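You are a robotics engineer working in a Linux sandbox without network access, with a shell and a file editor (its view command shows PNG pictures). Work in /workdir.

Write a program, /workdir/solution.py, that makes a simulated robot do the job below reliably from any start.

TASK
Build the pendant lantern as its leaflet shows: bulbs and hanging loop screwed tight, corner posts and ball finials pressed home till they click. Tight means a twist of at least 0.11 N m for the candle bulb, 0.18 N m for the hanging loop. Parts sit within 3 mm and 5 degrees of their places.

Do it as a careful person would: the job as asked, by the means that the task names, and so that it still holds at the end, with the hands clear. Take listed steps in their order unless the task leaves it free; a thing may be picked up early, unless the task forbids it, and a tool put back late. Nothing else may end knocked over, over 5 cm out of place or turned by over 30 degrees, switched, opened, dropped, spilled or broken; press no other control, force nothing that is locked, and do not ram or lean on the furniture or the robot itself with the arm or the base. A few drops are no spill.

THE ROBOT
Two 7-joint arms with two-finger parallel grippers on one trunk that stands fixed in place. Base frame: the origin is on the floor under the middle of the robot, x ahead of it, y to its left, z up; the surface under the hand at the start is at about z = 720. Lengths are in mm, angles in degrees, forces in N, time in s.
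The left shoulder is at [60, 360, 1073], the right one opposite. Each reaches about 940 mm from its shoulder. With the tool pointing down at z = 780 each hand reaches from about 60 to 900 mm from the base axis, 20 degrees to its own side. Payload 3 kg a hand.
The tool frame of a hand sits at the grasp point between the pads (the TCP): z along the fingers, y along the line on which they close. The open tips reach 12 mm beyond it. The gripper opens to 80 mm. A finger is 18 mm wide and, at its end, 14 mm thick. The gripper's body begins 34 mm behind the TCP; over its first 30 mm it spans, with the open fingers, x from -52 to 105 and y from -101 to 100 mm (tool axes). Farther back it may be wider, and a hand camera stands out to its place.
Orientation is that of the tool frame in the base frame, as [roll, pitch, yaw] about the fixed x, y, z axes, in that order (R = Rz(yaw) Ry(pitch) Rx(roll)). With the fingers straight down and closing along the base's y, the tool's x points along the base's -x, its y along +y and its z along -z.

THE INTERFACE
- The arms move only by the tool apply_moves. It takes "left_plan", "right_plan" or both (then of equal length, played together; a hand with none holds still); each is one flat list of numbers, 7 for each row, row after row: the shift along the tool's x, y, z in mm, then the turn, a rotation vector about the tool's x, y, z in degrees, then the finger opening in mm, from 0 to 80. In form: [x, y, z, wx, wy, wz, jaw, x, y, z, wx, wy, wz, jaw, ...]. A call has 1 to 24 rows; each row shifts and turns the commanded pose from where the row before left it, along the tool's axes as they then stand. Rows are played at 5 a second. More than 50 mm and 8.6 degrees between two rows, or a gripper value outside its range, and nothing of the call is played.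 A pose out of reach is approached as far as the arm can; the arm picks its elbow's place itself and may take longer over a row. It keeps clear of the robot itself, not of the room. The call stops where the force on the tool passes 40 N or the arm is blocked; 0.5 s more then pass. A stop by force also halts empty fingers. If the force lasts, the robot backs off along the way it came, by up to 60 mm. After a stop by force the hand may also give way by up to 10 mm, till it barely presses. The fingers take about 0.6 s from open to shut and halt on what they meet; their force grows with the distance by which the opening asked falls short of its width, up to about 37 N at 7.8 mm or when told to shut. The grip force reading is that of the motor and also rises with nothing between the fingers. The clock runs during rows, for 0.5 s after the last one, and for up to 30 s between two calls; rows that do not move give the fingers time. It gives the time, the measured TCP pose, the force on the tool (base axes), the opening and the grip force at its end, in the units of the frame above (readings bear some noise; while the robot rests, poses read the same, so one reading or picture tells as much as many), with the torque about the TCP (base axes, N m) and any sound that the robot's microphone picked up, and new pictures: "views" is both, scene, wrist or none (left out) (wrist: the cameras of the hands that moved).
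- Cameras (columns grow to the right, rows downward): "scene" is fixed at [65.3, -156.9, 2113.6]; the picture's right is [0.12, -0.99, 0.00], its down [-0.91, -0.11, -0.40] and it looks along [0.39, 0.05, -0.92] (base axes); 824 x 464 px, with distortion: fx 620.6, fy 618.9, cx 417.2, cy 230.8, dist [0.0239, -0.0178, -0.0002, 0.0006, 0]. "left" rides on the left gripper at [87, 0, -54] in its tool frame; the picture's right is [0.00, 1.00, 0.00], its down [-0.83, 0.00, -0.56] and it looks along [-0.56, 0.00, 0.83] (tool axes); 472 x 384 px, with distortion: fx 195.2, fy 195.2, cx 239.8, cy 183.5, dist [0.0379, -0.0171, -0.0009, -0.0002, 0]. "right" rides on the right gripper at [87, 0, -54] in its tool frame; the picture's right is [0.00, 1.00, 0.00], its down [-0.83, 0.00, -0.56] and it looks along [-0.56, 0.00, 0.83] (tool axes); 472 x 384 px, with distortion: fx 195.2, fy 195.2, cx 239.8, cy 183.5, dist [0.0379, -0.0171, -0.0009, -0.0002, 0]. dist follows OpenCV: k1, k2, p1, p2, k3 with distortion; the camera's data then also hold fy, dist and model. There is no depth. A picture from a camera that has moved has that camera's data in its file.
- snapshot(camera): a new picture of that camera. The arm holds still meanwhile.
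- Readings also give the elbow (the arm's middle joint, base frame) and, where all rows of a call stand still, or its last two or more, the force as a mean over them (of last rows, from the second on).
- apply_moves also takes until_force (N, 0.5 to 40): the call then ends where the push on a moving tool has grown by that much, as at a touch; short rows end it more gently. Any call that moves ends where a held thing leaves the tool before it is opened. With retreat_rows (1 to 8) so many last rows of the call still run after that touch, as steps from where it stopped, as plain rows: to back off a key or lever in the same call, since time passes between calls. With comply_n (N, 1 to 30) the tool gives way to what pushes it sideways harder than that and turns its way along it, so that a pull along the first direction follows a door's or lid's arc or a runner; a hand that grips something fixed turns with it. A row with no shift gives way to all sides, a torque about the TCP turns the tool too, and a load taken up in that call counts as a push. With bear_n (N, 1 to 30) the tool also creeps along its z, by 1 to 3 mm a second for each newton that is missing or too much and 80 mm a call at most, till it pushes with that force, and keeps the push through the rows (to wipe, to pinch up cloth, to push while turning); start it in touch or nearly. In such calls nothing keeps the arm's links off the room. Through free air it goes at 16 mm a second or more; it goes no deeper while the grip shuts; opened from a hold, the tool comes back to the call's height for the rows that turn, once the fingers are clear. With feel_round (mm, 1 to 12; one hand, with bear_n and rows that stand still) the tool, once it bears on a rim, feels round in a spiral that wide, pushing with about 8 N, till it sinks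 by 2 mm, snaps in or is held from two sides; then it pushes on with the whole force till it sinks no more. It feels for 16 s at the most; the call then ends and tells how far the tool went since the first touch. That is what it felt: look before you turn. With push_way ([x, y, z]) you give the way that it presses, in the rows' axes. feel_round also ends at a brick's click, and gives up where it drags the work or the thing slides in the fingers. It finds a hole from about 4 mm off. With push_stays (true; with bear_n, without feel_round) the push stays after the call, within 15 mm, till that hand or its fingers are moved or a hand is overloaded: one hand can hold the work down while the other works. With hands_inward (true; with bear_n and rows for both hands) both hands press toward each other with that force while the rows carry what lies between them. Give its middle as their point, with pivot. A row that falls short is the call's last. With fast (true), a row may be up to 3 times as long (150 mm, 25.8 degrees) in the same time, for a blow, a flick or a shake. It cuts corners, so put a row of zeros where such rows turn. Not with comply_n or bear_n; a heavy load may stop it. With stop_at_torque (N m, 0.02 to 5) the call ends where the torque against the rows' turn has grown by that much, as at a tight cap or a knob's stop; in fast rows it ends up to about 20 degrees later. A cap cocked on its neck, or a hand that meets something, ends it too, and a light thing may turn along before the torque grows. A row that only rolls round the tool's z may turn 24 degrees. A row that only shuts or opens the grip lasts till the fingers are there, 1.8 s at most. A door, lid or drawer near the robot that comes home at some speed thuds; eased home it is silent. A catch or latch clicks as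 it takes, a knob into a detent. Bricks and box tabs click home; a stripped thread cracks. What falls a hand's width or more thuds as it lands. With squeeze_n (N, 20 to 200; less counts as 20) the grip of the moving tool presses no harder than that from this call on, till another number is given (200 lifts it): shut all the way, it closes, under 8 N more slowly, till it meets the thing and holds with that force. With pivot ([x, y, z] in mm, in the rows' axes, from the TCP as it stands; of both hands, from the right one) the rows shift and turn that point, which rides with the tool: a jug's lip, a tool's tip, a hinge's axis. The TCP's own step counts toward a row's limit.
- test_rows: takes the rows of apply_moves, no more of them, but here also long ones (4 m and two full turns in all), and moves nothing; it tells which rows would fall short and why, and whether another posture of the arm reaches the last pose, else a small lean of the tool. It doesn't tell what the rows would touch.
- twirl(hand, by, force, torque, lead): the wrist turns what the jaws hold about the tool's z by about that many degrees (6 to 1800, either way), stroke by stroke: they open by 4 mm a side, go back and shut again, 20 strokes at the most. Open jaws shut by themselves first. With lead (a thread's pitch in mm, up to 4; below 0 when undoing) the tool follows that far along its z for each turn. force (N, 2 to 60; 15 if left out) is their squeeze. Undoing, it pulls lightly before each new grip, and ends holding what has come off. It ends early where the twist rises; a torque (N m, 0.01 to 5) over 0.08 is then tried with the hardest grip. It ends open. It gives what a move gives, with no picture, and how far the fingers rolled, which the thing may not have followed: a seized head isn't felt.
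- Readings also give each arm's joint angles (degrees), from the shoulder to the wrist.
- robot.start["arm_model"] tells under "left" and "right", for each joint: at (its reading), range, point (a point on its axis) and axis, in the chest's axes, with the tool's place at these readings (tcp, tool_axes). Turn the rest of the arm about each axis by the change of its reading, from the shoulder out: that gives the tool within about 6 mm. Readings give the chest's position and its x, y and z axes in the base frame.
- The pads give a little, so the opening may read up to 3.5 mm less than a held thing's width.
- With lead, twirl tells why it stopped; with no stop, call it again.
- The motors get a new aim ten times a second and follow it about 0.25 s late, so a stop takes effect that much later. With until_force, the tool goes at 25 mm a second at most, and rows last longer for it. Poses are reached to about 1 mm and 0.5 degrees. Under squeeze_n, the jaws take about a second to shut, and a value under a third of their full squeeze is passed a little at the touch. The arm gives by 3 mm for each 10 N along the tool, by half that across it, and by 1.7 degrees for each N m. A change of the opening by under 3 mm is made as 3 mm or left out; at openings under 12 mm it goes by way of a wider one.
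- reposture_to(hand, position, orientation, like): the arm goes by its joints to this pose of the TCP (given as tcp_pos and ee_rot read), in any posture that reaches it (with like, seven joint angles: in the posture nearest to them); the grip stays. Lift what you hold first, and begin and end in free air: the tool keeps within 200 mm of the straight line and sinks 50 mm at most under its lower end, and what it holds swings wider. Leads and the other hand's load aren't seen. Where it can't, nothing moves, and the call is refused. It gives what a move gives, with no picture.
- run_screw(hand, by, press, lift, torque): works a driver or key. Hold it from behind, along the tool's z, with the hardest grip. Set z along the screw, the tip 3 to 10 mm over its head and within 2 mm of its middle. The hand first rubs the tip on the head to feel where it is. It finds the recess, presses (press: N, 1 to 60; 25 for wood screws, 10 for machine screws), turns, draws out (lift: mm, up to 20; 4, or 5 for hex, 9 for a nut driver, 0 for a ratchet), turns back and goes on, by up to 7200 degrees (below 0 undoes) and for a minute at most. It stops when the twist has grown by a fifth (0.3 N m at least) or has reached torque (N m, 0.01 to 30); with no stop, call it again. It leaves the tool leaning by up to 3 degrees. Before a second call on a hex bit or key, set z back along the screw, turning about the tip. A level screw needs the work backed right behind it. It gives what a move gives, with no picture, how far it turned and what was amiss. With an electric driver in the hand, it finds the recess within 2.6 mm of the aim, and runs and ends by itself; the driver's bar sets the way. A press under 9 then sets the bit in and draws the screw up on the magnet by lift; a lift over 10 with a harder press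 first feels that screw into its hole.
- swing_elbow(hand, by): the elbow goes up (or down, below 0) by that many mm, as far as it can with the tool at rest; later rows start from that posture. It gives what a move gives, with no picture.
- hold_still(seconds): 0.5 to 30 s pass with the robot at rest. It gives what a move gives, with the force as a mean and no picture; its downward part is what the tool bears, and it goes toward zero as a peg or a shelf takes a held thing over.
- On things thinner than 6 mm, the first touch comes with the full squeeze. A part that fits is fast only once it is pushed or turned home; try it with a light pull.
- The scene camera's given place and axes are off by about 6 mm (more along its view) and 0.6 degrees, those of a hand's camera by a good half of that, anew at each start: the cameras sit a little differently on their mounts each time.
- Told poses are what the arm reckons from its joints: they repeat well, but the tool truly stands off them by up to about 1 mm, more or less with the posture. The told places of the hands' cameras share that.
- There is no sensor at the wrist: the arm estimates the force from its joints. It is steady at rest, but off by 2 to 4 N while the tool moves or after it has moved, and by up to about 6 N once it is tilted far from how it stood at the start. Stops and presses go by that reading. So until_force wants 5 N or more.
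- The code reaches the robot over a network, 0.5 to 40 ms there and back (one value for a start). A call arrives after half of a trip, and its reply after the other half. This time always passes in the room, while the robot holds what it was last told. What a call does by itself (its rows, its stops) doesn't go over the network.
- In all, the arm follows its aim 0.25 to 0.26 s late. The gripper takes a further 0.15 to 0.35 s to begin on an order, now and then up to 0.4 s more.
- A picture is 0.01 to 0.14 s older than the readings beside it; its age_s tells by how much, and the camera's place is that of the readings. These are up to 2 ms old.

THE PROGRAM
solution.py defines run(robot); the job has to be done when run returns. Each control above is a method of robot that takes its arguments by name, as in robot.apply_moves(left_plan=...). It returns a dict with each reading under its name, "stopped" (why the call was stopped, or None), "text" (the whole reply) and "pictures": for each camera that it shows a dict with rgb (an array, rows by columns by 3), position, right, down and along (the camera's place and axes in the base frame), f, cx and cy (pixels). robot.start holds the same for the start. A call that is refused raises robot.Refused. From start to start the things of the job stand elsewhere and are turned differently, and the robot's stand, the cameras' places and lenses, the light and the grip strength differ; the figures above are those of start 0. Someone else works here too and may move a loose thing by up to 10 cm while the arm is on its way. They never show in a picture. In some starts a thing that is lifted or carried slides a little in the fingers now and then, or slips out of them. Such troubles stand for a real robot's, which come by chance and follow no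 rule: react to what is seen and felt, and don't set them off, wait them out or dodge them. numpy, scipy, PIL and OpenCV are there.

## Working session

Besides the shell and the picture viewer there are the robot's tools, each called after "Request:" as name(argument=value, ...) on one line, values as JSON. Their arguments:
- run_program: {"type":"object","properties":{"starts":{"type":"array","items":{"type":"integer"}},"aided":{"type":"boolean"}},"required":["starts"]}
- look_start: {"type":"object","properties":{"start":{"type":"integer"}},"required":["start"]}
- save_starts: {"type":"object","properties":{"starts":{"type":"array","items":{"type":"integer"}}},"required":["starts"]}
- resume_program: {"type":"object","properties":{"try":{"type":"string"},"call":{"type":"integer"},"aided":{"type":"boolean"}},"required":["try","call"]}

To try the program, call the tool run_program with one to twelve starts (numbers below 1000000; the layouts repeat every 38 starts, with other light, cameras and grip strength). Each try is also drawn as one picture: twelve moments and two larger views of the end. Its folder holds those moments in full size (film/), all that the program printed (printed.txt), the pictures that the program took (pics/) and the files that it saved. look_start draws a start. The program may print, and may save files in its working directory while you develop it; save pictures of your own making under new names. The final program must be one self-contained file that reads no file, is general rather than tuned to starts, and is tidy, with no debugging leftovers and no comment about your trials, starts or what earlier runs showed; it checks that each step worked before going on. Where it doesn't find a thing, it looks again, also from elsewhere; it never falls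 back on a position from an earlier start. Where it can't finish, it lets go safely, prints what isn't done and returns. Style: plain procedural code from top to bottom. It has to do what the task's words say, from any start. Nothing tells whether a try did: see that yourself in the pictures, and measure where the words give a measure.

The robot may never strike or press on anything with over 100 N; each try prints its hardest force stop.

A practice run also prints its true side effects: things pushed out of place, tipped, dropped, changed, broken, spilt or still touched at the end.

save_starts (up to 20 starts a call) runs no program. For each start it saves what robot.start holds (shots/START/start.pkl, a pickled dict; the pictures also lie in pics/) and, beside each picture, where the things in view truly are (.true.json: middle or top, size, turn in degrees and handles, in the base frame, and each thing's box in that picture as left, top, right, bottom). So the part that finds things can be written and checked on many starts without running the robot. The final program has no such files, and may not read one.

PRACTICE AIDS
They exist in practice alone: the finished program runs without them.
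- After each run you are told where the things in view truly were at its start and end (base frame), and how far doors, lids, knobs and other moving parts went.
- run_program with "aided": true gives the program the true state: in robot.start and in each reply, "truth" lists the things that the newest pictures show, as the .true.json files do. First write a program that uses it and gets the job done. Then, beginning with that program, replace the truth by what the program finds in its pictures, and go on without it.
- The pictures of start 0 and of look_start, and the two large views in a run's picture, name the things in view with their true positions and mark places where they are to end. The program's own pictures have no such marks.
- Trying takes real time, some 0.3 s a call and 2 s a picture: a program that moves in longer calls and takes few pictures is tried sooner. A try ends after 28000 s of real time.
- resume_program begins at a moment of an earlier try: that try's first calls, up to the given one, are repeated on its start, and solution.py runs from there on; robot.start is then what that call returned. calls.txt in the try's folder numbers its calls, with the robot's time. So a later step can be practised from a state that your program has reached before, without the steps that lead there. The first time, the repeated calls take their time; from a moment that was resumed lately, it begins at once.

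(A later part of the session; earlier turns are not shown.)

View /workdir/v/a.png

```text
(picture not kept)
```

```bash
cd /workdir && ls && wc -l src/* solution.py && cat m3.py && ls runs | tail -30
```

```text
__pycache__
carries.py
dev0.py
devhook.py
devlib.py
devshapes.py
e1.py
e10.py
e11.py
e2.py
e3.py
e4.py
e5.py
e6.py
e7.py
e8.py
e9.py
ed.py
ev.sh
exp.py
exp13.py
eyes13.pkl
f30.py
f31.py
f32.py
f33.py
f34.py
f35.py
f36.py
final.py
final_039.py
final_043.py
lint.py
loops.py
m1.py
m2.py
m3.py
mk.sh
mkres.py
mont.py
o1.txt
o2.txt
pics
probe.py
runs
sb.sh
seg.sh
sheet.py
shots
show.py
skip.py
slips.py
solution.py
src
src_029
src_030
src_032b
src_036
src_038
src_039
src_043
start0
stats.py
t.py
tdet.py
tplan.py
tr.sh
v
why.py
x1.py
    69 src/s1_basics.py
   114 src/s2_build.py
    71 src/s3_parts.py
   221 src/s4_vision.py
   204 src/s5_arm.py
   232 src/s6_room.py
   369 src/s7_find.py
   262 src/s8_plan.py
   548 src/s9_job.py
  2081 solution.py
  4171 total
from m2 import *
import json
def pic(run,name):
    d=json.load(open(f'runs/{run}/pics/{name}.json')); d['rgb']=cv2.imread(f'runs/{run}/pics/{name}.png')[:,:,::-1].copy()
    C=shift(*d['position']);C[:3,:3]=Rotation.from_matrix(np.column_stack([d['right'],d['down'],d['along']])).as_matrix()
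    N=shift(86.6,0,-54.4);s,k=0.5622,0.8270;N[:3,:3]=Rotation.from_matrix(np.column_stack([[0,1,0],[-k,0,-s],[-s,0,k]])).as_matrix()
    v=make_view(d,name.split('_')[1],C@inverse(N),80.);v['rgb']=d['rgb'];return v
def names(run): return [n for n in sorted((f.split('/')[-1][:-5] for f in glob.glob(f'runs/{run}/pics/*.json')),key=lambda n:int(n.split('_')[0])) if not n.startswith('000')]
def snaps(run):
    S=[l.split() for l in open(f'runs/{run}/calls.txt') if 'snapshot' in l]
    return [(int(s[0]),float(s[1]),n) for s,n in zip(S,names(run))]
def calls(run,a,b): print(' '.join('%s:%.0f:%s'%(s[0],float(s[1]),s[3][:2]) for s in map(str.split,open(f'runs/{run}/calls.txt')) if a<=int(s[0])<=b))
038_start84
038_start85
038_start86
039_start20
039_start21
039_start22
039_start23
039_start24
039_start25
039_start26
039_start27
039_start28
039_start29
039_start30
039_start31
040_start47
041_start41
042_start19
043_start1007
043_start2015
043_start32
043_start33
043_start34
043_start35
043_start36
043_start37
043_start60
043_start64
043_start68
043_start69
```

```bash
cd /workdir && cat src/s1_basics.py src/s2_build.py src/s3_parts.py
```

```text
"""Build the pendant lantern in the order of its leaflet.

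Lengths are in mm, angles in degrees, forces in N. A pose is a 4 x 4 matrix. A part's own
frame has its origin in the middle of its foot and z up along its axis, as it sits when built.
"""
import itertools

import cv2
import numpy as np
from scipy import ndimage
from scipy.spatial import ConvexHull, cKDTree
from scipy.spatial.transform import Rotation

HANDS = ("right", "left")
TABLE_Z = 720.0
UP = np.array([0.0, 0.0, 1.0])


# ---------------------------------------------------------------- poses

def unit(v):
    v = np.asarray(v, float)
    return v / np.maximum(np.linalg.norm(v, axis=-1, keepdims=True), 1e-9)


def shift(x=0.0, y=0.0, z=0.0):
    pose = np.eye(4)
    pose[:3, 3] = x, y, z
    return pose


def turn(x=0.0, y=0.0, z=0.0):
    """The pose that turns by this rotation vector."""
    pose = np.eye(4)
    pose[:3, :3] = cv2.Rodrigues(np.radians([x, y, z]))[0]
    return pose


def inverse(pose):
    back = np.eye(4)
    back[:3, :3] = pose[:3, :3].T
    back[:3, 3] = -pose[:3, :3].T @ pose[:3, 3]
    return back


def carry(pose, points):
    return np.asarray(points, float) @ pose[:3, :3].T + pose[:3, 3]


def turn_between(a, b):
    """The rotation vector from pose a to pose b, in the axes of a."""
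    return Rotation.from_matrix(a[:3, :3].T @ b[:3, :3]).as_rotvec(degrees=True)


def angle(u, v):
    return float(np.degrees(np.arccos(np.clip(unit(u) @ unit(v), -1, 1))))


def heading(v):
    return float(np.degrees(np.arctan2(v[1], v[0])))


def wrap(degrees):
    return (degrees + 180.0) % 360.0 - 180.0


def apart(a, b):
    return float(np.linalg.norm(a[:3, 3] - b[:3, 3]))


# ---------------------------------------------------------------- shapes

BRASS, BLACK, WHITE, WOOD, GREEN = range(5)
OUTLINE, HOLE = 0, 1


def piece(colour, corners=None, creases=(), limbs=()):
    """A convex solid, with the creases and round flanks that can show as edges in a picture.

    A crease is (point, tangent, the normals of its two faces, sort); a limb is (point on an
    axis, that axis, radius, slope of the radius).
    """
    solids = []
    if corners is not None:
        hull = ConvexHull(np.asarray(corners, float))
        planes = np.unique(np.round(hull.equations, 4), axis=0)
        solids.append({"corners": hull.points[hull.vertices], "planes": planes, "colour": colour})
    return {"solids": solids,
            "creases": [np.hstack([*crease, colour]) for crease in creases],
            "limbs": [np.hstack([*limb, colour]) for limb in limbs]}


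def spread(a, b, gap=3.0):
    """Points about gap apart on the line from a to b, its ends left out."""
    a, b = np.asarray(a, float), np.asarray(b, float)
    count = max(1, round(float(np.linalg.norm(b - a)) / gap))
    return [a + (b - a) * (i + 0.5) / count for i in range(count)]


def compass(count):
    turns = np.arange(count) * 2 * np.pi / count
    return np.column_stack([np.cos(turns), np.sin(turns), np.zeros(count)])


def box(colour, low, high, gap=4.0):
    ends, axes = np.array([low, high], float), np.eye(3)
    creases = []
    for k, i, j in itertools.product(range(3), (0, 1), (0, 1)):
        u, v = (k + 1) % 3, (k + 2) % 3
        line = ends.copy()
        line[:, u], line[:, v] = ends[i, u], ends[j, v]
        creases += [(point, axes[k], axes[u] * (2 * i - 1), axes[v] * (2 * j - 1), OUTLINE)
                    for point in spread(*line, gap)]
    return piece(colour, list(itertools.product(*ends.T)), creases)


def lathe(colour, profile, x=0.0, y=0.0):
    """A convex round solid from its (height, radius) pairs."""
    profile = np.array(profile, float)
    slopes = np.diff(profile[:, 1]) / np.diff(profile[:, 0])
    corners = [(x, y, z) + r * way for z, r in profile for way in compass(16)]
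    limbs = [((x, y, z), UP, r, slope) for a, b, slope in zip(profile, profile[1:], slopes)
             for z, r in spread(a, b, 2.0)]
    creases = [((x, y, z) + r * way, np.cross(UP, way), face * UP, unit(way - slope * UP), OUTLINE)
               for (z, r), slope, face in ((profile[0], slopes[0], -1), (profile[-1], slopes[-1], 1))
               if r > 2 for way in compass(int(12 + 2 * r))]
    return piece(colour, corners, creases, limbs)


def rod(colour, a, b, radius):
    way = unit(np.subtract(b, a))
    across = compass(8)[:, :2] @ np.linalg.svd(way[None])[2][1:]
    return piece(colour, [end + radius * side for end in (a, b) for side in across],
                 limbs=[(point, way, radius, 0.0) for point in spread(a, b)])


def round_hole(colour, x, y, z, radius, face=1):
    return piece(colour, creases=[((x, y, z) + radius * way, np.cross(UP, way), face * UP, -way, HOLE)
                                  for way in compass(int(10 + 2 * radius))])


def square_hole(colour, x, y, z, half):
    return piece(colour, creases=[
        ((x, y, z) + half * (way + along * np.cross(UP, way)), np.cross(UP, way), UP, -way, HOLE)
        for way in compass(4) for along in (-0.6, -0.2, 0.2, 0.6)])


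def shape(*pieces):
    solids = [solid for one in pieces for solid in one["solids"]]
    corners = np.vstack([solid["corners"] for solid in solids])
    middle = (corners.min(0) + corners.max(0)) / 2
    return {"solids": solids, "corners": corners, "middle": middle,
            "radius": np.linalg.norm(corners - middle, axis=1).max(),
            "planes": np.vstack([solid["planes"] for solid in solids]).astype(np.float32),
            "first_planes": np.cumsum([0] + [len(solid["planes"]) for solid in solids[:-1]]),
            "creases": np.array([c for one in pieces for c in one["creases"]]).reshape(-1, 14),
            "limbs": np.array([c for one in pieces for c in one["limbs"]]).reshape(-1, 9)}


def distance_to(form, pose, points):
    """A lower bound of each point's distance from a shape; below zero inside it."""
    local = carry(inverse(pose), points).astype(np.float32)
    heights = form["planes"][:, :3] @ local.T + form["planes"][:, 3:]
    return np.maximum.reduceat(heights, form["first_planes"], axis=0).min(0)


def hidden_by(form, pose, points, eye, grow):
    """Which points a shape, grown by so much, hides from the eye."""
    sight = points - eye
    to_middle = carry(pose, form["middle"]) - eye
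    share = np.clip(sight @ to_middle / (sight * sight).sum(1), 0, 1)
    near = np.linalg.norm(to_middle - share[:, None] * sight, axis=1) < form["radius"] + abs(grow)
    hidden = np.zeros(len(points), bool)
    if near.any():
        back, planes = inverse(pose), form["planes"]
        start = planes[:, :3] @ carry(back, points[near]).T.astype(np.float32) + planes[:, 3:] - grow
        end = (planes[:, :3] @ carry(back, eye) + planes[:, 3] - grow)[:, None].astype(np.float32)
        cross = start / np.where(start == end, 1e-6, start - end)
        enter = np.maximum.reduceat(np.where(start >= end, cross, 0), form["first_planes"], axis=0)
        leave = np.minimum.reduceat(np.where(start < end, cross, 1), form["first_planes"], axis=0)
        hidden[near] = (np.maximum(enter, 0) < np.minimum(leave, 1)).any(0)
    return hidden


# ---------------------------------------------------------------- the kit

STEMS = 37.0 * compass(12)[[3, 7, 11], :2]
CORNERS = 73.0 * np.array([(1, 1), (-1, 1), (-1, -1), (1, -1)])
RACK_SLOTS, RACK_FLOOR, RACK_TOP = (-84.0, -28.0, 28.0, 84.0), 8.0, 36.0
BLOCK_HOLES = (-70.0, 0.0, 70.0)
BULB_GLASS = [(16.5, 7.3), (23, 10.8), (28, 13.7), (38, 16), (47, 16), (63, 12.2), (73, 7.6), (85, 0.6)]
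FINIAL_BALL = [(11, 5.2), (13, 7), (16, 8.4), (19, 8.8), (22, 8.4), (25, 7), (26.5, 5.8), (28, 4)]


def unlined(solid):
    return {**solid, "creases": [], "limbs": []}


def base_shape():
    pieces = [box(BLACK, (-84.6, -84.6, 2), (84.6, 84.6, 8))]
    for low, high in ((-83.4, -72), (72, 83.4)):
        pieces += [box(BLACK, (-73, low, 8), (73, high, 16.4)), box(BLACK, (low, -73, 8), (high, 73, 16.4))]
    for x, y in CORNERS:
        pieces += [box(BLACK, (x - 12, y - 12, 8), (x + 12, y + 12, 30.3), 3.0), square_hole(BLACK, x, y, 30.3, 6.4)]
    for x, y in STEMS:
        pieces += [unlined(lathe(BRASS, [(8, 13), (22, 13)], x, y)), lathe(BRASS, [(22, 8.9), (90, 8.9)], x, y),
                   round_hole(BRASS, x, y, 90, 6.4)]
    return shape(*pieces)


def roof_shape():
    pieces = [lathe(BLACK, [(28, 14), (52, 14)]), lathe(BRASS, [(52, 4), (71, 4)])]
    for low, high in ((-85, -63), (63, 85)):
        pieces += [box(BLACK, (-85, low, 0), (85, high, 10)), box(BLACK, (low, -63, 0), (high, 63, 10))]
    pieces += [round_hole(BLACK, x, y, 10, 3.7) for x, y in CORNERS]
    for way in compass(4):
        rib = [way * out + UP * z for out, z in ((72, 11.7), (57, 17.6), (42, 19), (27, 22), (12, 31.7))]
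        pieces += [rod(BLACK, a, b, 4) for a, b in zip(rib, rib[1:])]
    return shape(*pieces)


def loop_shape():
    ring = compass(18)[:, [0, 2, 1]] * 14.7 + 30.6 * UP
    return shape(lathe(BRASS, [(0, 12.2), (11, 12.2)]), round_hole(BRASS, 0, 0, 0, 4.2, -1),
                 *[rod(BRASS, a, b, 2.9) for a, b in zip(ring, np.roll(ring, 1, axis=0))])


def tube_shape(colour, foot, top, height, bore):
    return shape(lathe(colour, [(0, foot), (height, top)]), round_hole(colour, 0, 0, height, bore),
                 round_hole(colour, 0, 0, 0, bore, -1))


SHAPES = {
    "base": base_shape(),
    "roof": roof_shape(),
    "loop": loop_shape(),
    "finial": shape(lathe(BRASS, [(0, 8.15), (10.4, 8.15)]), lathe(BRASS, FINIAL_BALL), round_hole(BRASS, 0, 0, 0, 3.1, -1)),
    "cup": tube_shape(BRASS, 19.1, 21.1, 12.2, 9.8),
    "sleeve": tube_shape(WHITE, 12, 12, 55, 9.7),
    "collar": tube_shape(BLACK, 15.1, 15.45, 11.6, 4.4),
    "bulb": shape(lathe(WHITE, [(0.5, 5.4), (16.5, 5.4)]), lathe(WHITE, BULB_GLASS)),
    "post": shape(box(BLACK, (-6, -6, 0), (6, 6, 175), 3.0), lathe(BLACK, [(175, 3), (192, 3), (194.5, 1.5)])),
    "rack": shape(box(WOOD, (-110, -32, 0), (110, 32, RACK_TOP))),
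    "block": shape(box(WOOD, (-100, -28, 0), (100, 28, 24.5)), *[round_hole(WOOD, x, 0, 24.5, 7) for x in BLOCK_HOLES]),
}
FINGER = shape(box(BLACK, (-9, 0, -7), (9, 14.5, 12)),
               piece(WHITE, [(side * 10, y, z) for side in (-1, 1)
                             for y, z in ((9, -6), (17, -6), (16, -22), (27, -22), (13, -36), (27, -36))]))
PALM = shape(box(WHITE, (-20, -102, -100), (20, 102, -34)))


def gripper_at(tool, jaw):
    return [(PALM, tool), (FINGER, tool @ shift(y=jaw / 2)), (FINGER, tool @ turn(z=180) @ shift(y=jaw / 2))]
```

```bash
cd /workdir && cat src/s5_arm.py src/s6_room.py
```

```text
# ---------------------------------------------------------------- the arms

LINK = {"clicked": False}  # the robot, its latest readings, and whether the part in work has clicked
ARMS = {hand: {} for hand in HANDS}  # each arm's model, commanded pose and opening, and what it holds


class Setback(Exception):
    """A step did not come off."""


def connect(robot):
    LINK.update(robot=robot, readings=robot.start)
    chest = shift(*robot.start["chest position"])
    chest[:3, :3] = np.transpose(robot.start["chest axes"])
    for hand in HANDS:
        model = robot.start["arm_model"][hand]
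        tool = shift(*model["tcp"])
        tool[:3, :3] = Rotation.from_matrix(np.transpose(model["tool_axes"])).as_matrix()
        ARMS[hand].update(at=np.array(model["at"]), range=np.array(model["range"]), tool=chest @ tool,
                          points=carry(chest, model["point"]), axes=unit(model["axis"]) @ chest[:3, :3].T,
                          aim=tool_pose(hand), rests=0, jaw=80.0, load=None)


def other_hand(hand):
    return HANDS[hand == HANDS[0]]


def reading(hand, name):
    return np.array(LINK["readings"][f"{hand}_{name}"], float)


def tool_pose(hand):
    pose = shift(*reading(hand, "tcp_pos"))
    pose[:3, :3] = Rotation.from_euler("xyz", reading(hand, "ee_rot"), degrees=True).as_matrix()
    return pose


def holds(hand):
    return reading(hand, "grip_width") > 2


def command(name, **arguments):
    try:
        LINK["readings"] = getattr(LINK["robot"], name)(**arguments)
    except LINK["robot"].Refused as refusal:
        raise Setback(f"{name} was refused: {refusal}") from refusal
    LINK["clicked"] |= any(sound in str(LINK["readings"].get("heard")) for sound in ("snap", "click"))
    return LINK["readings"]


def hand_pose(place, yaw, lean=0.0, roll=0.0):
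    """A tool pose. With no lean it points down and its camera looks toward yaw; lean raises the camera."""
    return shift(*place) @ turn(z=yaw) @ turn(x=roll) @ turn(y=lean + 180.0)


def hand_angles(hand, pose):
    """A tool pose's yaw, lean and roll, the yaw on the turn that suits the wrist."""
    across, along = pose[:3, 1], pose[:3, 2]
    middle = easy_yaw(hand, pose[:3, 3])
    yaw = middle + wrap(heading(across) - 90 - middle)
    roll = np.degrees(np.arcsin(np.clip(across[2], -1, 1)))
    along = along @ (turn(z=yaw) @ turn(x=roll))[:3, :3]
    return np.array([yaw, np.degrees(np.arctan2(-along[0], -along[2])), roll])


def bearing(hand, place):
    return heading(np.asarray(place)[:2] - ARMS[hand]["points"][0, :2])


def stretch(hand, place):
    return float(np.linalg.norm(np.asarray(place)[:2] - ARMS[hand]["points"][0, :2]))


def easy_yaw(hand, place):
    """The yaw at which the last joint is in the middle of its range."""
    return bearing(hand, place) - ARMS[hand]["axes"][0, 2] * ARMS[hand]["range"][6].mean()


def arm_frames(hand, joints):
    """For rows of joint angles: the tool poses and each joint's point and axis."""
    arm = ARMS[hand]
    frames = np.tile(np.eye(4), (len(joints), 1, 1))
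    points, axes = [], []
    for point, axis, change in zip(arm["points"], arm["axes"], np.radians(joints - arm["at"]).T):
        points.append(frames[:, :3, :3] @ point + frames[:, :3, 3])
        axes.append(frames[:, :3, :3] @ axis)
        cross = np.cross(np.eye(3), axis)
        step = np.tile(np.eye(4), (len(joints), 1, 1))
        step[:, :3, :3] += np.sin(change)[:, None, None] * cross + (1 - np.cos(change))[:, None, None] * (cross @ cross)
        step[:, :3, 3] = point - step[:, :3, :3] @ point
        frames = frames @ step
    return frames @ arm["tool"], np.stack(points, 1), np.stack(axes, 1)


def stepped(hand, joints, poses, wish=0.0):
    """Rows of joint angles moved toward tool poses by the least motion, as the robot does it."""
    tools, points, axes = arm_frames(hand, joints)
    twist = Rotation.from_matrix(poses[:, :3, :3] @ tools[:, :3, :3].transpose(0, 2, 1)).as_rotvec()
    error = np.hstack([(poses[:, :3, 3] - tools[:, :3, 3]) / 300, twist])
    effect = np.concatenate([np.cross(axes, tools[:, None, :3, 3] - points) / 300, axes], axis=2)
    left = error - np.einsum("nij,ni->nj", effect, np.radians(wish + 0 * joints))
    weights = np.linalg.solve(effect.transpose(0, 2, 1) @ effect + 0.0005 * np.eye(6), left[..., None])
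    step = wish + np.degrees(effect @ weights)[..., 0]
    return joints + step / np.maximum(np.abs(step).max(1, keepdims=True) / 20, 1)


def spare_turn(hand, joints, poses):
    """How far each row of joint angles stays from the limits; below zero where it misses its pose."""
    low, high = ARMS[hand]["range"].T
    low = low + (0, 0, 0, 28, 0, 0, 0)  # the elbow is straight well before its stop
    spare = np.minimum(joints - low, high - joints).min(1)
    miss = np.linalg.norm((arm_frames(hand, joints)[0] - poses)[:, :3] * (100, 100, 100, 1), axis=(1, 2))
    return np.where(miss < 1.5, np.minimum(spare, 85 - np.abs(joints[:, 2])), -1.0)


def postures(hand, poses):
    """The joint angles at these tool poses, when the arm comes from above with its elbow up."""
    poses, side = np.array(poses), ARMS[hand]["axes"][0, 2]
    starts, joints = [], []
    for pose in poses:
        yaw, way = hand_angles(hand, pose)[0], bearing(hand, pose[:3, 3])
        inward = turn(z=way)[:3, 0] * min(650 - stretch(hand, pose[:3, 3]), 0)
        starts.append(hand_pose(pose[:3, 3] + inward + 60 * UP, yaw))
        joints.append([side * way, 25, 0, 120, 0, 35, side * (way - yaw)])
    starts, joints = np.array(starts), np.array(joints)
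    for _ in range(8):
        joints = stepped(hand, joints, starts, -joints * (0, 0, 1, 0, 0, 0, 0))
    turns = Rotation.from_matrix(starts[:, :3, :3].transpose(0, 2, 1) @ poses[:, :3, :3]).as_rotvec()
    for share in np.minimum(np.arange(1, 25) / 20, 1):
        between = starts + share * (poses - starts)
        between[:, :3, :3] = starts[:, :3, :3] @ Rotation.from_rotvec(share * turns).as_matrix()
        joints = stepped(hand, joints, between)
    return joints


def follow(hand, joints, poses):
    """The joint angles that the arm goes through along these poses."""
    rows = [np.array(joints, float)[None]]
    for pose in poses:
        rows.append(stepped(hand, stepped(hand, rows[-1], pose[None]), pose[None]))
    return np.vstack(rows[1:])


def blend(a, b, share):
    pose = a @ turn(*(turn_between(a, b) * share))
    pose[:3, 3] += (b[:3, 3] - a[:3, 3]) * share
    return pose


def play(hand, poses, **options):
    """Play one row to each pose. Gives why it stopped, or None."""
    arm = ARMS[hand]
    for first in range(0, len(poses), 24):
        rows = []
        for pose in poses[first:first + 24]:
            rows += [*carry(inverse(arm["aim"]), pose[:3, 3]), *turn_between(arm["aim"], pose), arm["jaw"]]
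            arm["aim"] = pose
        stopped = command("apply_moves", **{f"{hand}_plan": [float(v) for v in rows]}, **options)["stopped"]
        if stopped and "left the tool" in stopped:
            command("hold_still", seconds=1.0)
        actual = tool_pose(hand)
        astray = apart(arm["aim"], actual) > 8 or np.linalg.norm(turn_between(arm["aim"], actual)) > 3
        if stopped or astray:
            arm.update(aim=actual, rests=0)
        if arm["load"] and arm["jaw"] == 0 and not holds(hand):
            raise Setback(f"the {arm['load']['kind']} slipped out of the fingers")
        if stopped or astray and first + 24 < len(poses):
            return stopped or f"the {hand} hand fell short"
    return None


def line(a, b, speed):
    """The poses of the rows from a to b, at so many mm a row."""
    count = max(apart(a, b) / speed, np.linalg.norm(turn_between(a, b)) / min(8.0, speed), 1)
    return [blend(a, b, share) for share in np.linspace(0, 1, int(np.ceil(count)) + 1)[1:]]


def settle(hand):
    """Come to rest in free air, and learn from the reading where the commanded pose lies."""
    arm = ARMS[hand]
    play(hand, [arm["aim"]])
    arm["rests"] = min(arm["rests"] + 1, 4)
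    arm["aim"] = blend(arm["aim"], tool_pose(hand), 1 / arm["rests"])


def move(hand, pose, speed=15.0):
    """A straight move through free air."""
    stopped = play(hand, line(ARMS[hand]["aim"], pose, speed))
    if stopped:
        raise Setback(stopped)


def set_jaws(hand, opening, squeeze=200):
    ARMS[hand]["jaw"] = float(np.clip(opening, 0, 80))
    play(hand, [ARMS[hand]["aim"]] * 4, squeeze_n=squeeze)
    return float(reading(hand, "grip_width"))


def look(hand):
    settle(hand)
    picture = LINK["robot"].snapshot(camera=hand)["pictures"][hand]
    return make_view(picture, hand, tool_pose(hand), float(reading(hand, "grip_width")))


# ---------------------------------------------------------------- room to move

THINGS = []  # everything of the kit: kind, pose, and seat (its pose on the base) once it is built in
ROOM = {"edges": np.zeros((1, 3)), "clutter": np.zeros((0, 3))}  # the table's edges, and whatever else stands on it
PALM_BOXES = np.array([[(-24, -103, -62), (24, 103, -34)], [(-32, -103, -150), (32, 103, -55)],
                       [(-52, -19, -85), (-20, 19, -43)], [(25, -7, -112), (62, 7, -78)],
                       [(55, -7, -94), (90, 7, -62)]], float)
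PALM_CORNERS = np.array([corner for low_high in PALM_BOXES for corner in itertools.product(*low_high.T)])
CAMERA_BALL = (94.0, 0.0, -63.0), 23.0
SURVEY_Z = TABLE_Z + 320.0  # a hand at this height clears everything on the table


def skin(form, gap=5.0):
    """Points all over a shape's surface."""
    points = [form["corners"], form["creases"][:, :3]]
    for solid in form["solids"]:
        low, high, planes = solid["corners"].min(0), solid["corners"].max(0), solid["planes"]
        grid = np.array(list(itertools.product(*[np.linspace(a, b, int((b - a) / gap) + 2) for a, b in zip(low, high)])))
        heights = grid @ planes[:, :3].T + planes[:, 3]
        onto = grid - heights.max(1)[:, None] * planes[heights.argmax(1), :3]
        points.append(onto[np.abs(heights.max(1)) < gap / 2])
    points = np.vstack(points)
    return points[np.unique(np.round(points / (0.7 * gap)), axis=0, return_index=True)[1]]


SKINS = {kind: skin(form) for kind, form in SHAPES.items()}


def every(kind):
    return [thing for thing in THINGS if thing["kind"] == kind]


def the(kind):
    if not every(kind):
        raise Setback(f"the {kind} is not to be seen")
    return every(kind)[0]


def besides(*left_out):
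    """The things that rest somewhere, but for these."""
    left_out += tuple(ARMS[hand]["load"] for hand in HANDS)
    return [thing for thing in THINGS if not any(thing is other for other in left_out)]


def posed(things):
    return [(SHAPES[thing["kind"]], thing["pose"]) for thing in things]


def middle_of(kind, pose):
    return carry(pose, SHAPES[kind]["middle"])


def within_table(points):
    """How far points lie inside the table's edge."""
    return -(np.asarray(points)[..., :2] @ ROOM["edges"][:, :2].T + ROOM["edges"][:, 2]).max(-1)


def obstacles(things):
    return np.vstack([ROOM["clutter"]] + [carry(thing["pose"], SKINS[thing["kind"]]) for thing in things])


def box_distance(points, boxes):
    if len(points) == 0:
        return 99.0
    outside = np.maximum(np.maximum(boxes[:, 0] - points[:, None], points[:, None] - boxes[:, 1]), 0)
    return float(np.sqrt((outside * outside).sum(2).min()))


def hand_room(pose, jaw, points):
    """The room that the fingers, palm and camera have among these points, up to 40 mm."""
    local = carry(inverse(pose), points)
    local = local[(np.abs(local - (43, 0, -70)) < (115, 145, 122)).all(1)]
    local[:, 1] = np.abs(local[:, 1])
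    fingers = np.array([[(-9, 0, -7), (9, 15, 12)], [(-10, 9, -14), (10, 22, -7)],
                        [(-10, 13, -36), (10, 27, -14)]]) + (0, jaw / 2, 0)
    middle, radius = CAMERA_BALL
    body = min(box_distance(local, PALM_BOXES), np.linalg.norm(local - middle, axis=1).min(initial=99) - radius,
               carry(pose, PALM_CORNERS)[:, 2].min() - TABLE_Z, carry(pose, middle)[2] - radius - TABLE_Z)
    return min(box_distance(local, fingers), body - 1, 40.0)


def arm_balls(hand, joints):
    """Balls that cover the forearm and wrist, for rows of joint angles: centres and radii."""
    tools, points, axes = arm_frames(hand, joints)
    elbow, wrist, cross = points[:, 3], points[:, 4], axes[:, 5]
    balls = [(tools[:, :3, 3] - back * tools[:, :3, 2], radius) for back, radius in ((135, 47), (190, 52), (250, 55))]
    balls += [(wrist + side * cross, 58) for side in (-75, 0, 75)]
    balls += [(wrist + share * (elbow - wrist) + side * cross, 55) for share in (0.2, 0.4) for side in (-60, 60)]
    balls += [(wrist + share * (elbow - wrist), 85) for share in (0.6, 0.8, 1.0)]
    return np.stack([centre for centre, _ in balls], 1), np.array([radius for _, radius in balls])


def arm_room(hand, joints, tree):
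    """The room that the arm has from the table, the other arm's foot and a tree of points, for rows of joint angles."""
    centres, radii = arm_balls(hand, joints)
    nearest = tree.query(centres, distance_upper_bound=140)[0]
    foot = np.linalg.norm(centres[..., :2] - ARMS[other_hand(hand)]["points"][0, :2], axis=-1) - 110
    return (np.min([nearest, foot, centres[..., 2] - TABLE_Z], axis=0) - radii).min(1)


def load_room(load, pose, points):
    """The room that a held thing has among these points, up to 40 mm."""
    if load is None:
        return 40.0
    form, at = SHAPES[load["kind"]], pose @ load["grip"]
    near = points[(np.abs(points - carry(at, form["middle"])) < form["radius"] + 40).all(1)]
    return min(distance_to(form, at, near).min(initial=40.0), carry(at, form["corners"])[:, 2].min() - TABLE_Z)


def sweep(hand, a, b, speed):
    """The poses of the rows from a to b, turning the way round that the wrist can."""
    start, end = hand_angles(hand, a), hand_angles(hand, b)
    count = int(np.ceil(max(apart(a, b) / speed, np.linalg.norm(end - start) / min(7.5, 0.35 * speed), 1)))
    return [hand_pose(a[:3, 3] + share * (b[:3, 3] - a[:3, 3]), *(start + share * (end - start)))
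            for share in np.linspace(0, 1, count + 1)[1:]]


def ways_up(hand, pose, level, clear):
    """Up to two poses at this level to which the hand can rise, straight up if it can."""
    rise = max(level - pose[2, 3], 0)
    inward = -carry(turn(z=bearing(hand, pose[:3, 3])), compass(8)[[0, 1, 7, 2, 6, 3, 5, 4]])
    sides = [np.zeros(3)] + [out * way for out in (45, 110) for way in inward]
    tops = [shift(*(side + rise * UP)) @ pose for side in sides]
    reached = spare_turn(hand, postures(hand, tops), np.array(tops)) > 2
    return list(itertools.islice((top for top, good in zip(tops, reached) if good and clear(pose, top)), 2))


def routes(hand, start, goal, clear):
    """Ways from start to goal as lists of corners, the low and short ones first."""
    low, high = sorted((start[2, 3], goal[2, 3]))
    yield [goal]
    for level in [*np.arange(low, high - 20, 50), *(high + np.array([0, 25, 55, 90, 130, 180, 240, 310]))]:
        for up, over in itertools.product(*[ways_up(hand, pose, level, clear) for pose in (start, goal)]):
            middle = (up[:3, 3] + over[:3, 3]) / 2
            first, last = hand_angles(hand, up), hand_angles(hand, over)
            yield [up, over, goal]
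            yield [up, hand_pose(over[:3, 3], *first), over, goal]
            yield [up, hand_pose(up[:3, 3], *last), over, goal]
            for out in (stretch(hand, middle), 560.0, 680.0, 420.0):
                place = middle + (out - stretch(hand, middle)) * turn(z=bearing(hand, middle))[:3, 0]
                yield [up, hand_pose(place, (first[0] + last[0]) / 2), over, goal]
                yield [up, hand_pose(place, first[0]), hand_pose(place, last[0]), over, goal]


def find_way(hand, joints, start, goal, onward, jaw, load):
    """The corners of a way that keeps hand, load and arm clear and lets the arm go on to a pose, or None.

    A load keeps away from the table's edges if it can.
    """
    points = obstacles(besides())
    tree, known = cKDTree(points), {}

    def room(pose):
        key = pose.round(2).tobytes()
        if key not in known:
            known[key] = min(hand_room(pose, jaw, points), load_room(load, pose, points))
        return known[key]

    def inland(pose):
        return within_table(middle_of(load["kind"], pose @ load["grip"])) if load else np.inf

    def keeps(measure, poses, wanted, slack, growth):
        limits = [(end[:3, 3], measure(end) - slack) for end in (start, goal)]
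        return all(measure(pose) >= min(wanted, *[least + np.linalg.norm((pose[:3, 3] - end) * growth)
                                                  for end, least in limits]) for pose in poses)

    def clear(a, b):
        poses = sweep(hand, a, b, 15.0)
        return keeps(inland, poses, *brink) and keeps(room, poses, margin, 1, 0.01 * margin)

    present = arm_room(hand, joints[None], tree)[0]
    demands = [(18.0, (130, 20, (0.25, 0.25, 0))), (12.0, (130, 25, 0)), (7.0, (-np.inf, 0, 0))]
    for margin, brink in demands if load else demands[::2]:
        for corners in routes(hand, start, goal, clear):
            if all(clear(a, b) for a, b in zip([start] + corners, corners)):
                rows = [pose for a, b in zip([start] + corners, corners + [onward]) for pose in sweep(hand, a, b, 30.0)]
                angles = follow(hand, joints, rows)
                rooms = arm_room(hand, angles, tree)
                if (spare_turn(hand, angles, np.array(rows))[1:].min() > 0
                        and rooms.min() > min(margin, present - 2, max(rooms[-1] - 2, 0))):
                    return corners
    return None


def go_if_clear(hand, goal, onward):
    """Go to a pose if there is a clear way. Tells whether there was."""
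    arm = ARMS[hand]
    jaw = max(arm["jaw"], float(reading(hand, "grip_width")))
    corners = find_way(hand, reading(hand, "joint angles"), arm["aim"], goal, onward, jaw, arm["load"])
    if corners is None:
        return False
    legs = [(a, b) for a, b in zip([arm["aim"]] + corners, corners) if b is goal or not np.allclose(a, b)]
    stopped = play(hand, [pose for a, b in legs for pose in sweep(hand, a, b, 25.0 if arm["load"] else 35.0) + [b]])
    if stopped or apart(arm["aim"], goal) > 3 or np.linalg.norm(turn_between(arm["aim"], goal)) > 2:
        raise Setback(stopped or f"the {hand} hand fell short")
    return True


def make_way(hand, goal, onward):
    """Go to a pose, if need be with stops at which the elbow is lifted."""
    if go_if_clear(hand, goal, onward):
        return
    points = obstacles(besides())
    stops = [stop for stop in (shift(z=60) @ goal, hand_pose([*goal[:2, 3], SURVEY_Z], hand_angles(hand, goal)[0]))
             if min(hand_room(stop, 80, points), load_room(ARMS[hand]["load"], stop, points)) > 7]
    for stop in [None] + stops + stops[:1]:
        if stop is None or go_if_clear(hand, stop, stop):
            command("swing_elbow", hand=hand, by=300)
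            ARMS[hand].update(aim=tool_pose(hand), rests=0)
            if go_if_clear(hand, goal, onward):
                return
    raise Setback(f"there is no clear way for the {hand} hand")


def park(hand):
    """Put a hand well out of the other's way, and bring its arm back into its easy posture."""
    side = np.sign(ARMS[hand]["points"][0, 1])
    pose = hand_pose((380, side * 560, SURVEY_Z + 40), side * 30)
    if apart(ARMS[hand]["aim"], pose) > 30:
        make_way(hand, pose, pose)
        easy = postures(hand, [pose])[0]
        if np.abs(easy - reading(hand, "joint angles")).max() > 30:
            command("reposture_to", hand=hand, position=pose[:3, 3].tolist(), like=easy.tolist(),
                    orientation=Rotation.from_matrix(pose[:3, :3]).as_euler("xyz", degrees=True).tolist())
            ARMS[hand].update(aim=tool_pose(hand), rests=0)


def travel(hand, goal, onward=None):
    """Go to a pose in free air, in a posture from which the hand can go straight on to onward."""
    park(other_hand(hand))
    make_way(hand, goal, goal if onward is None else onward)
```

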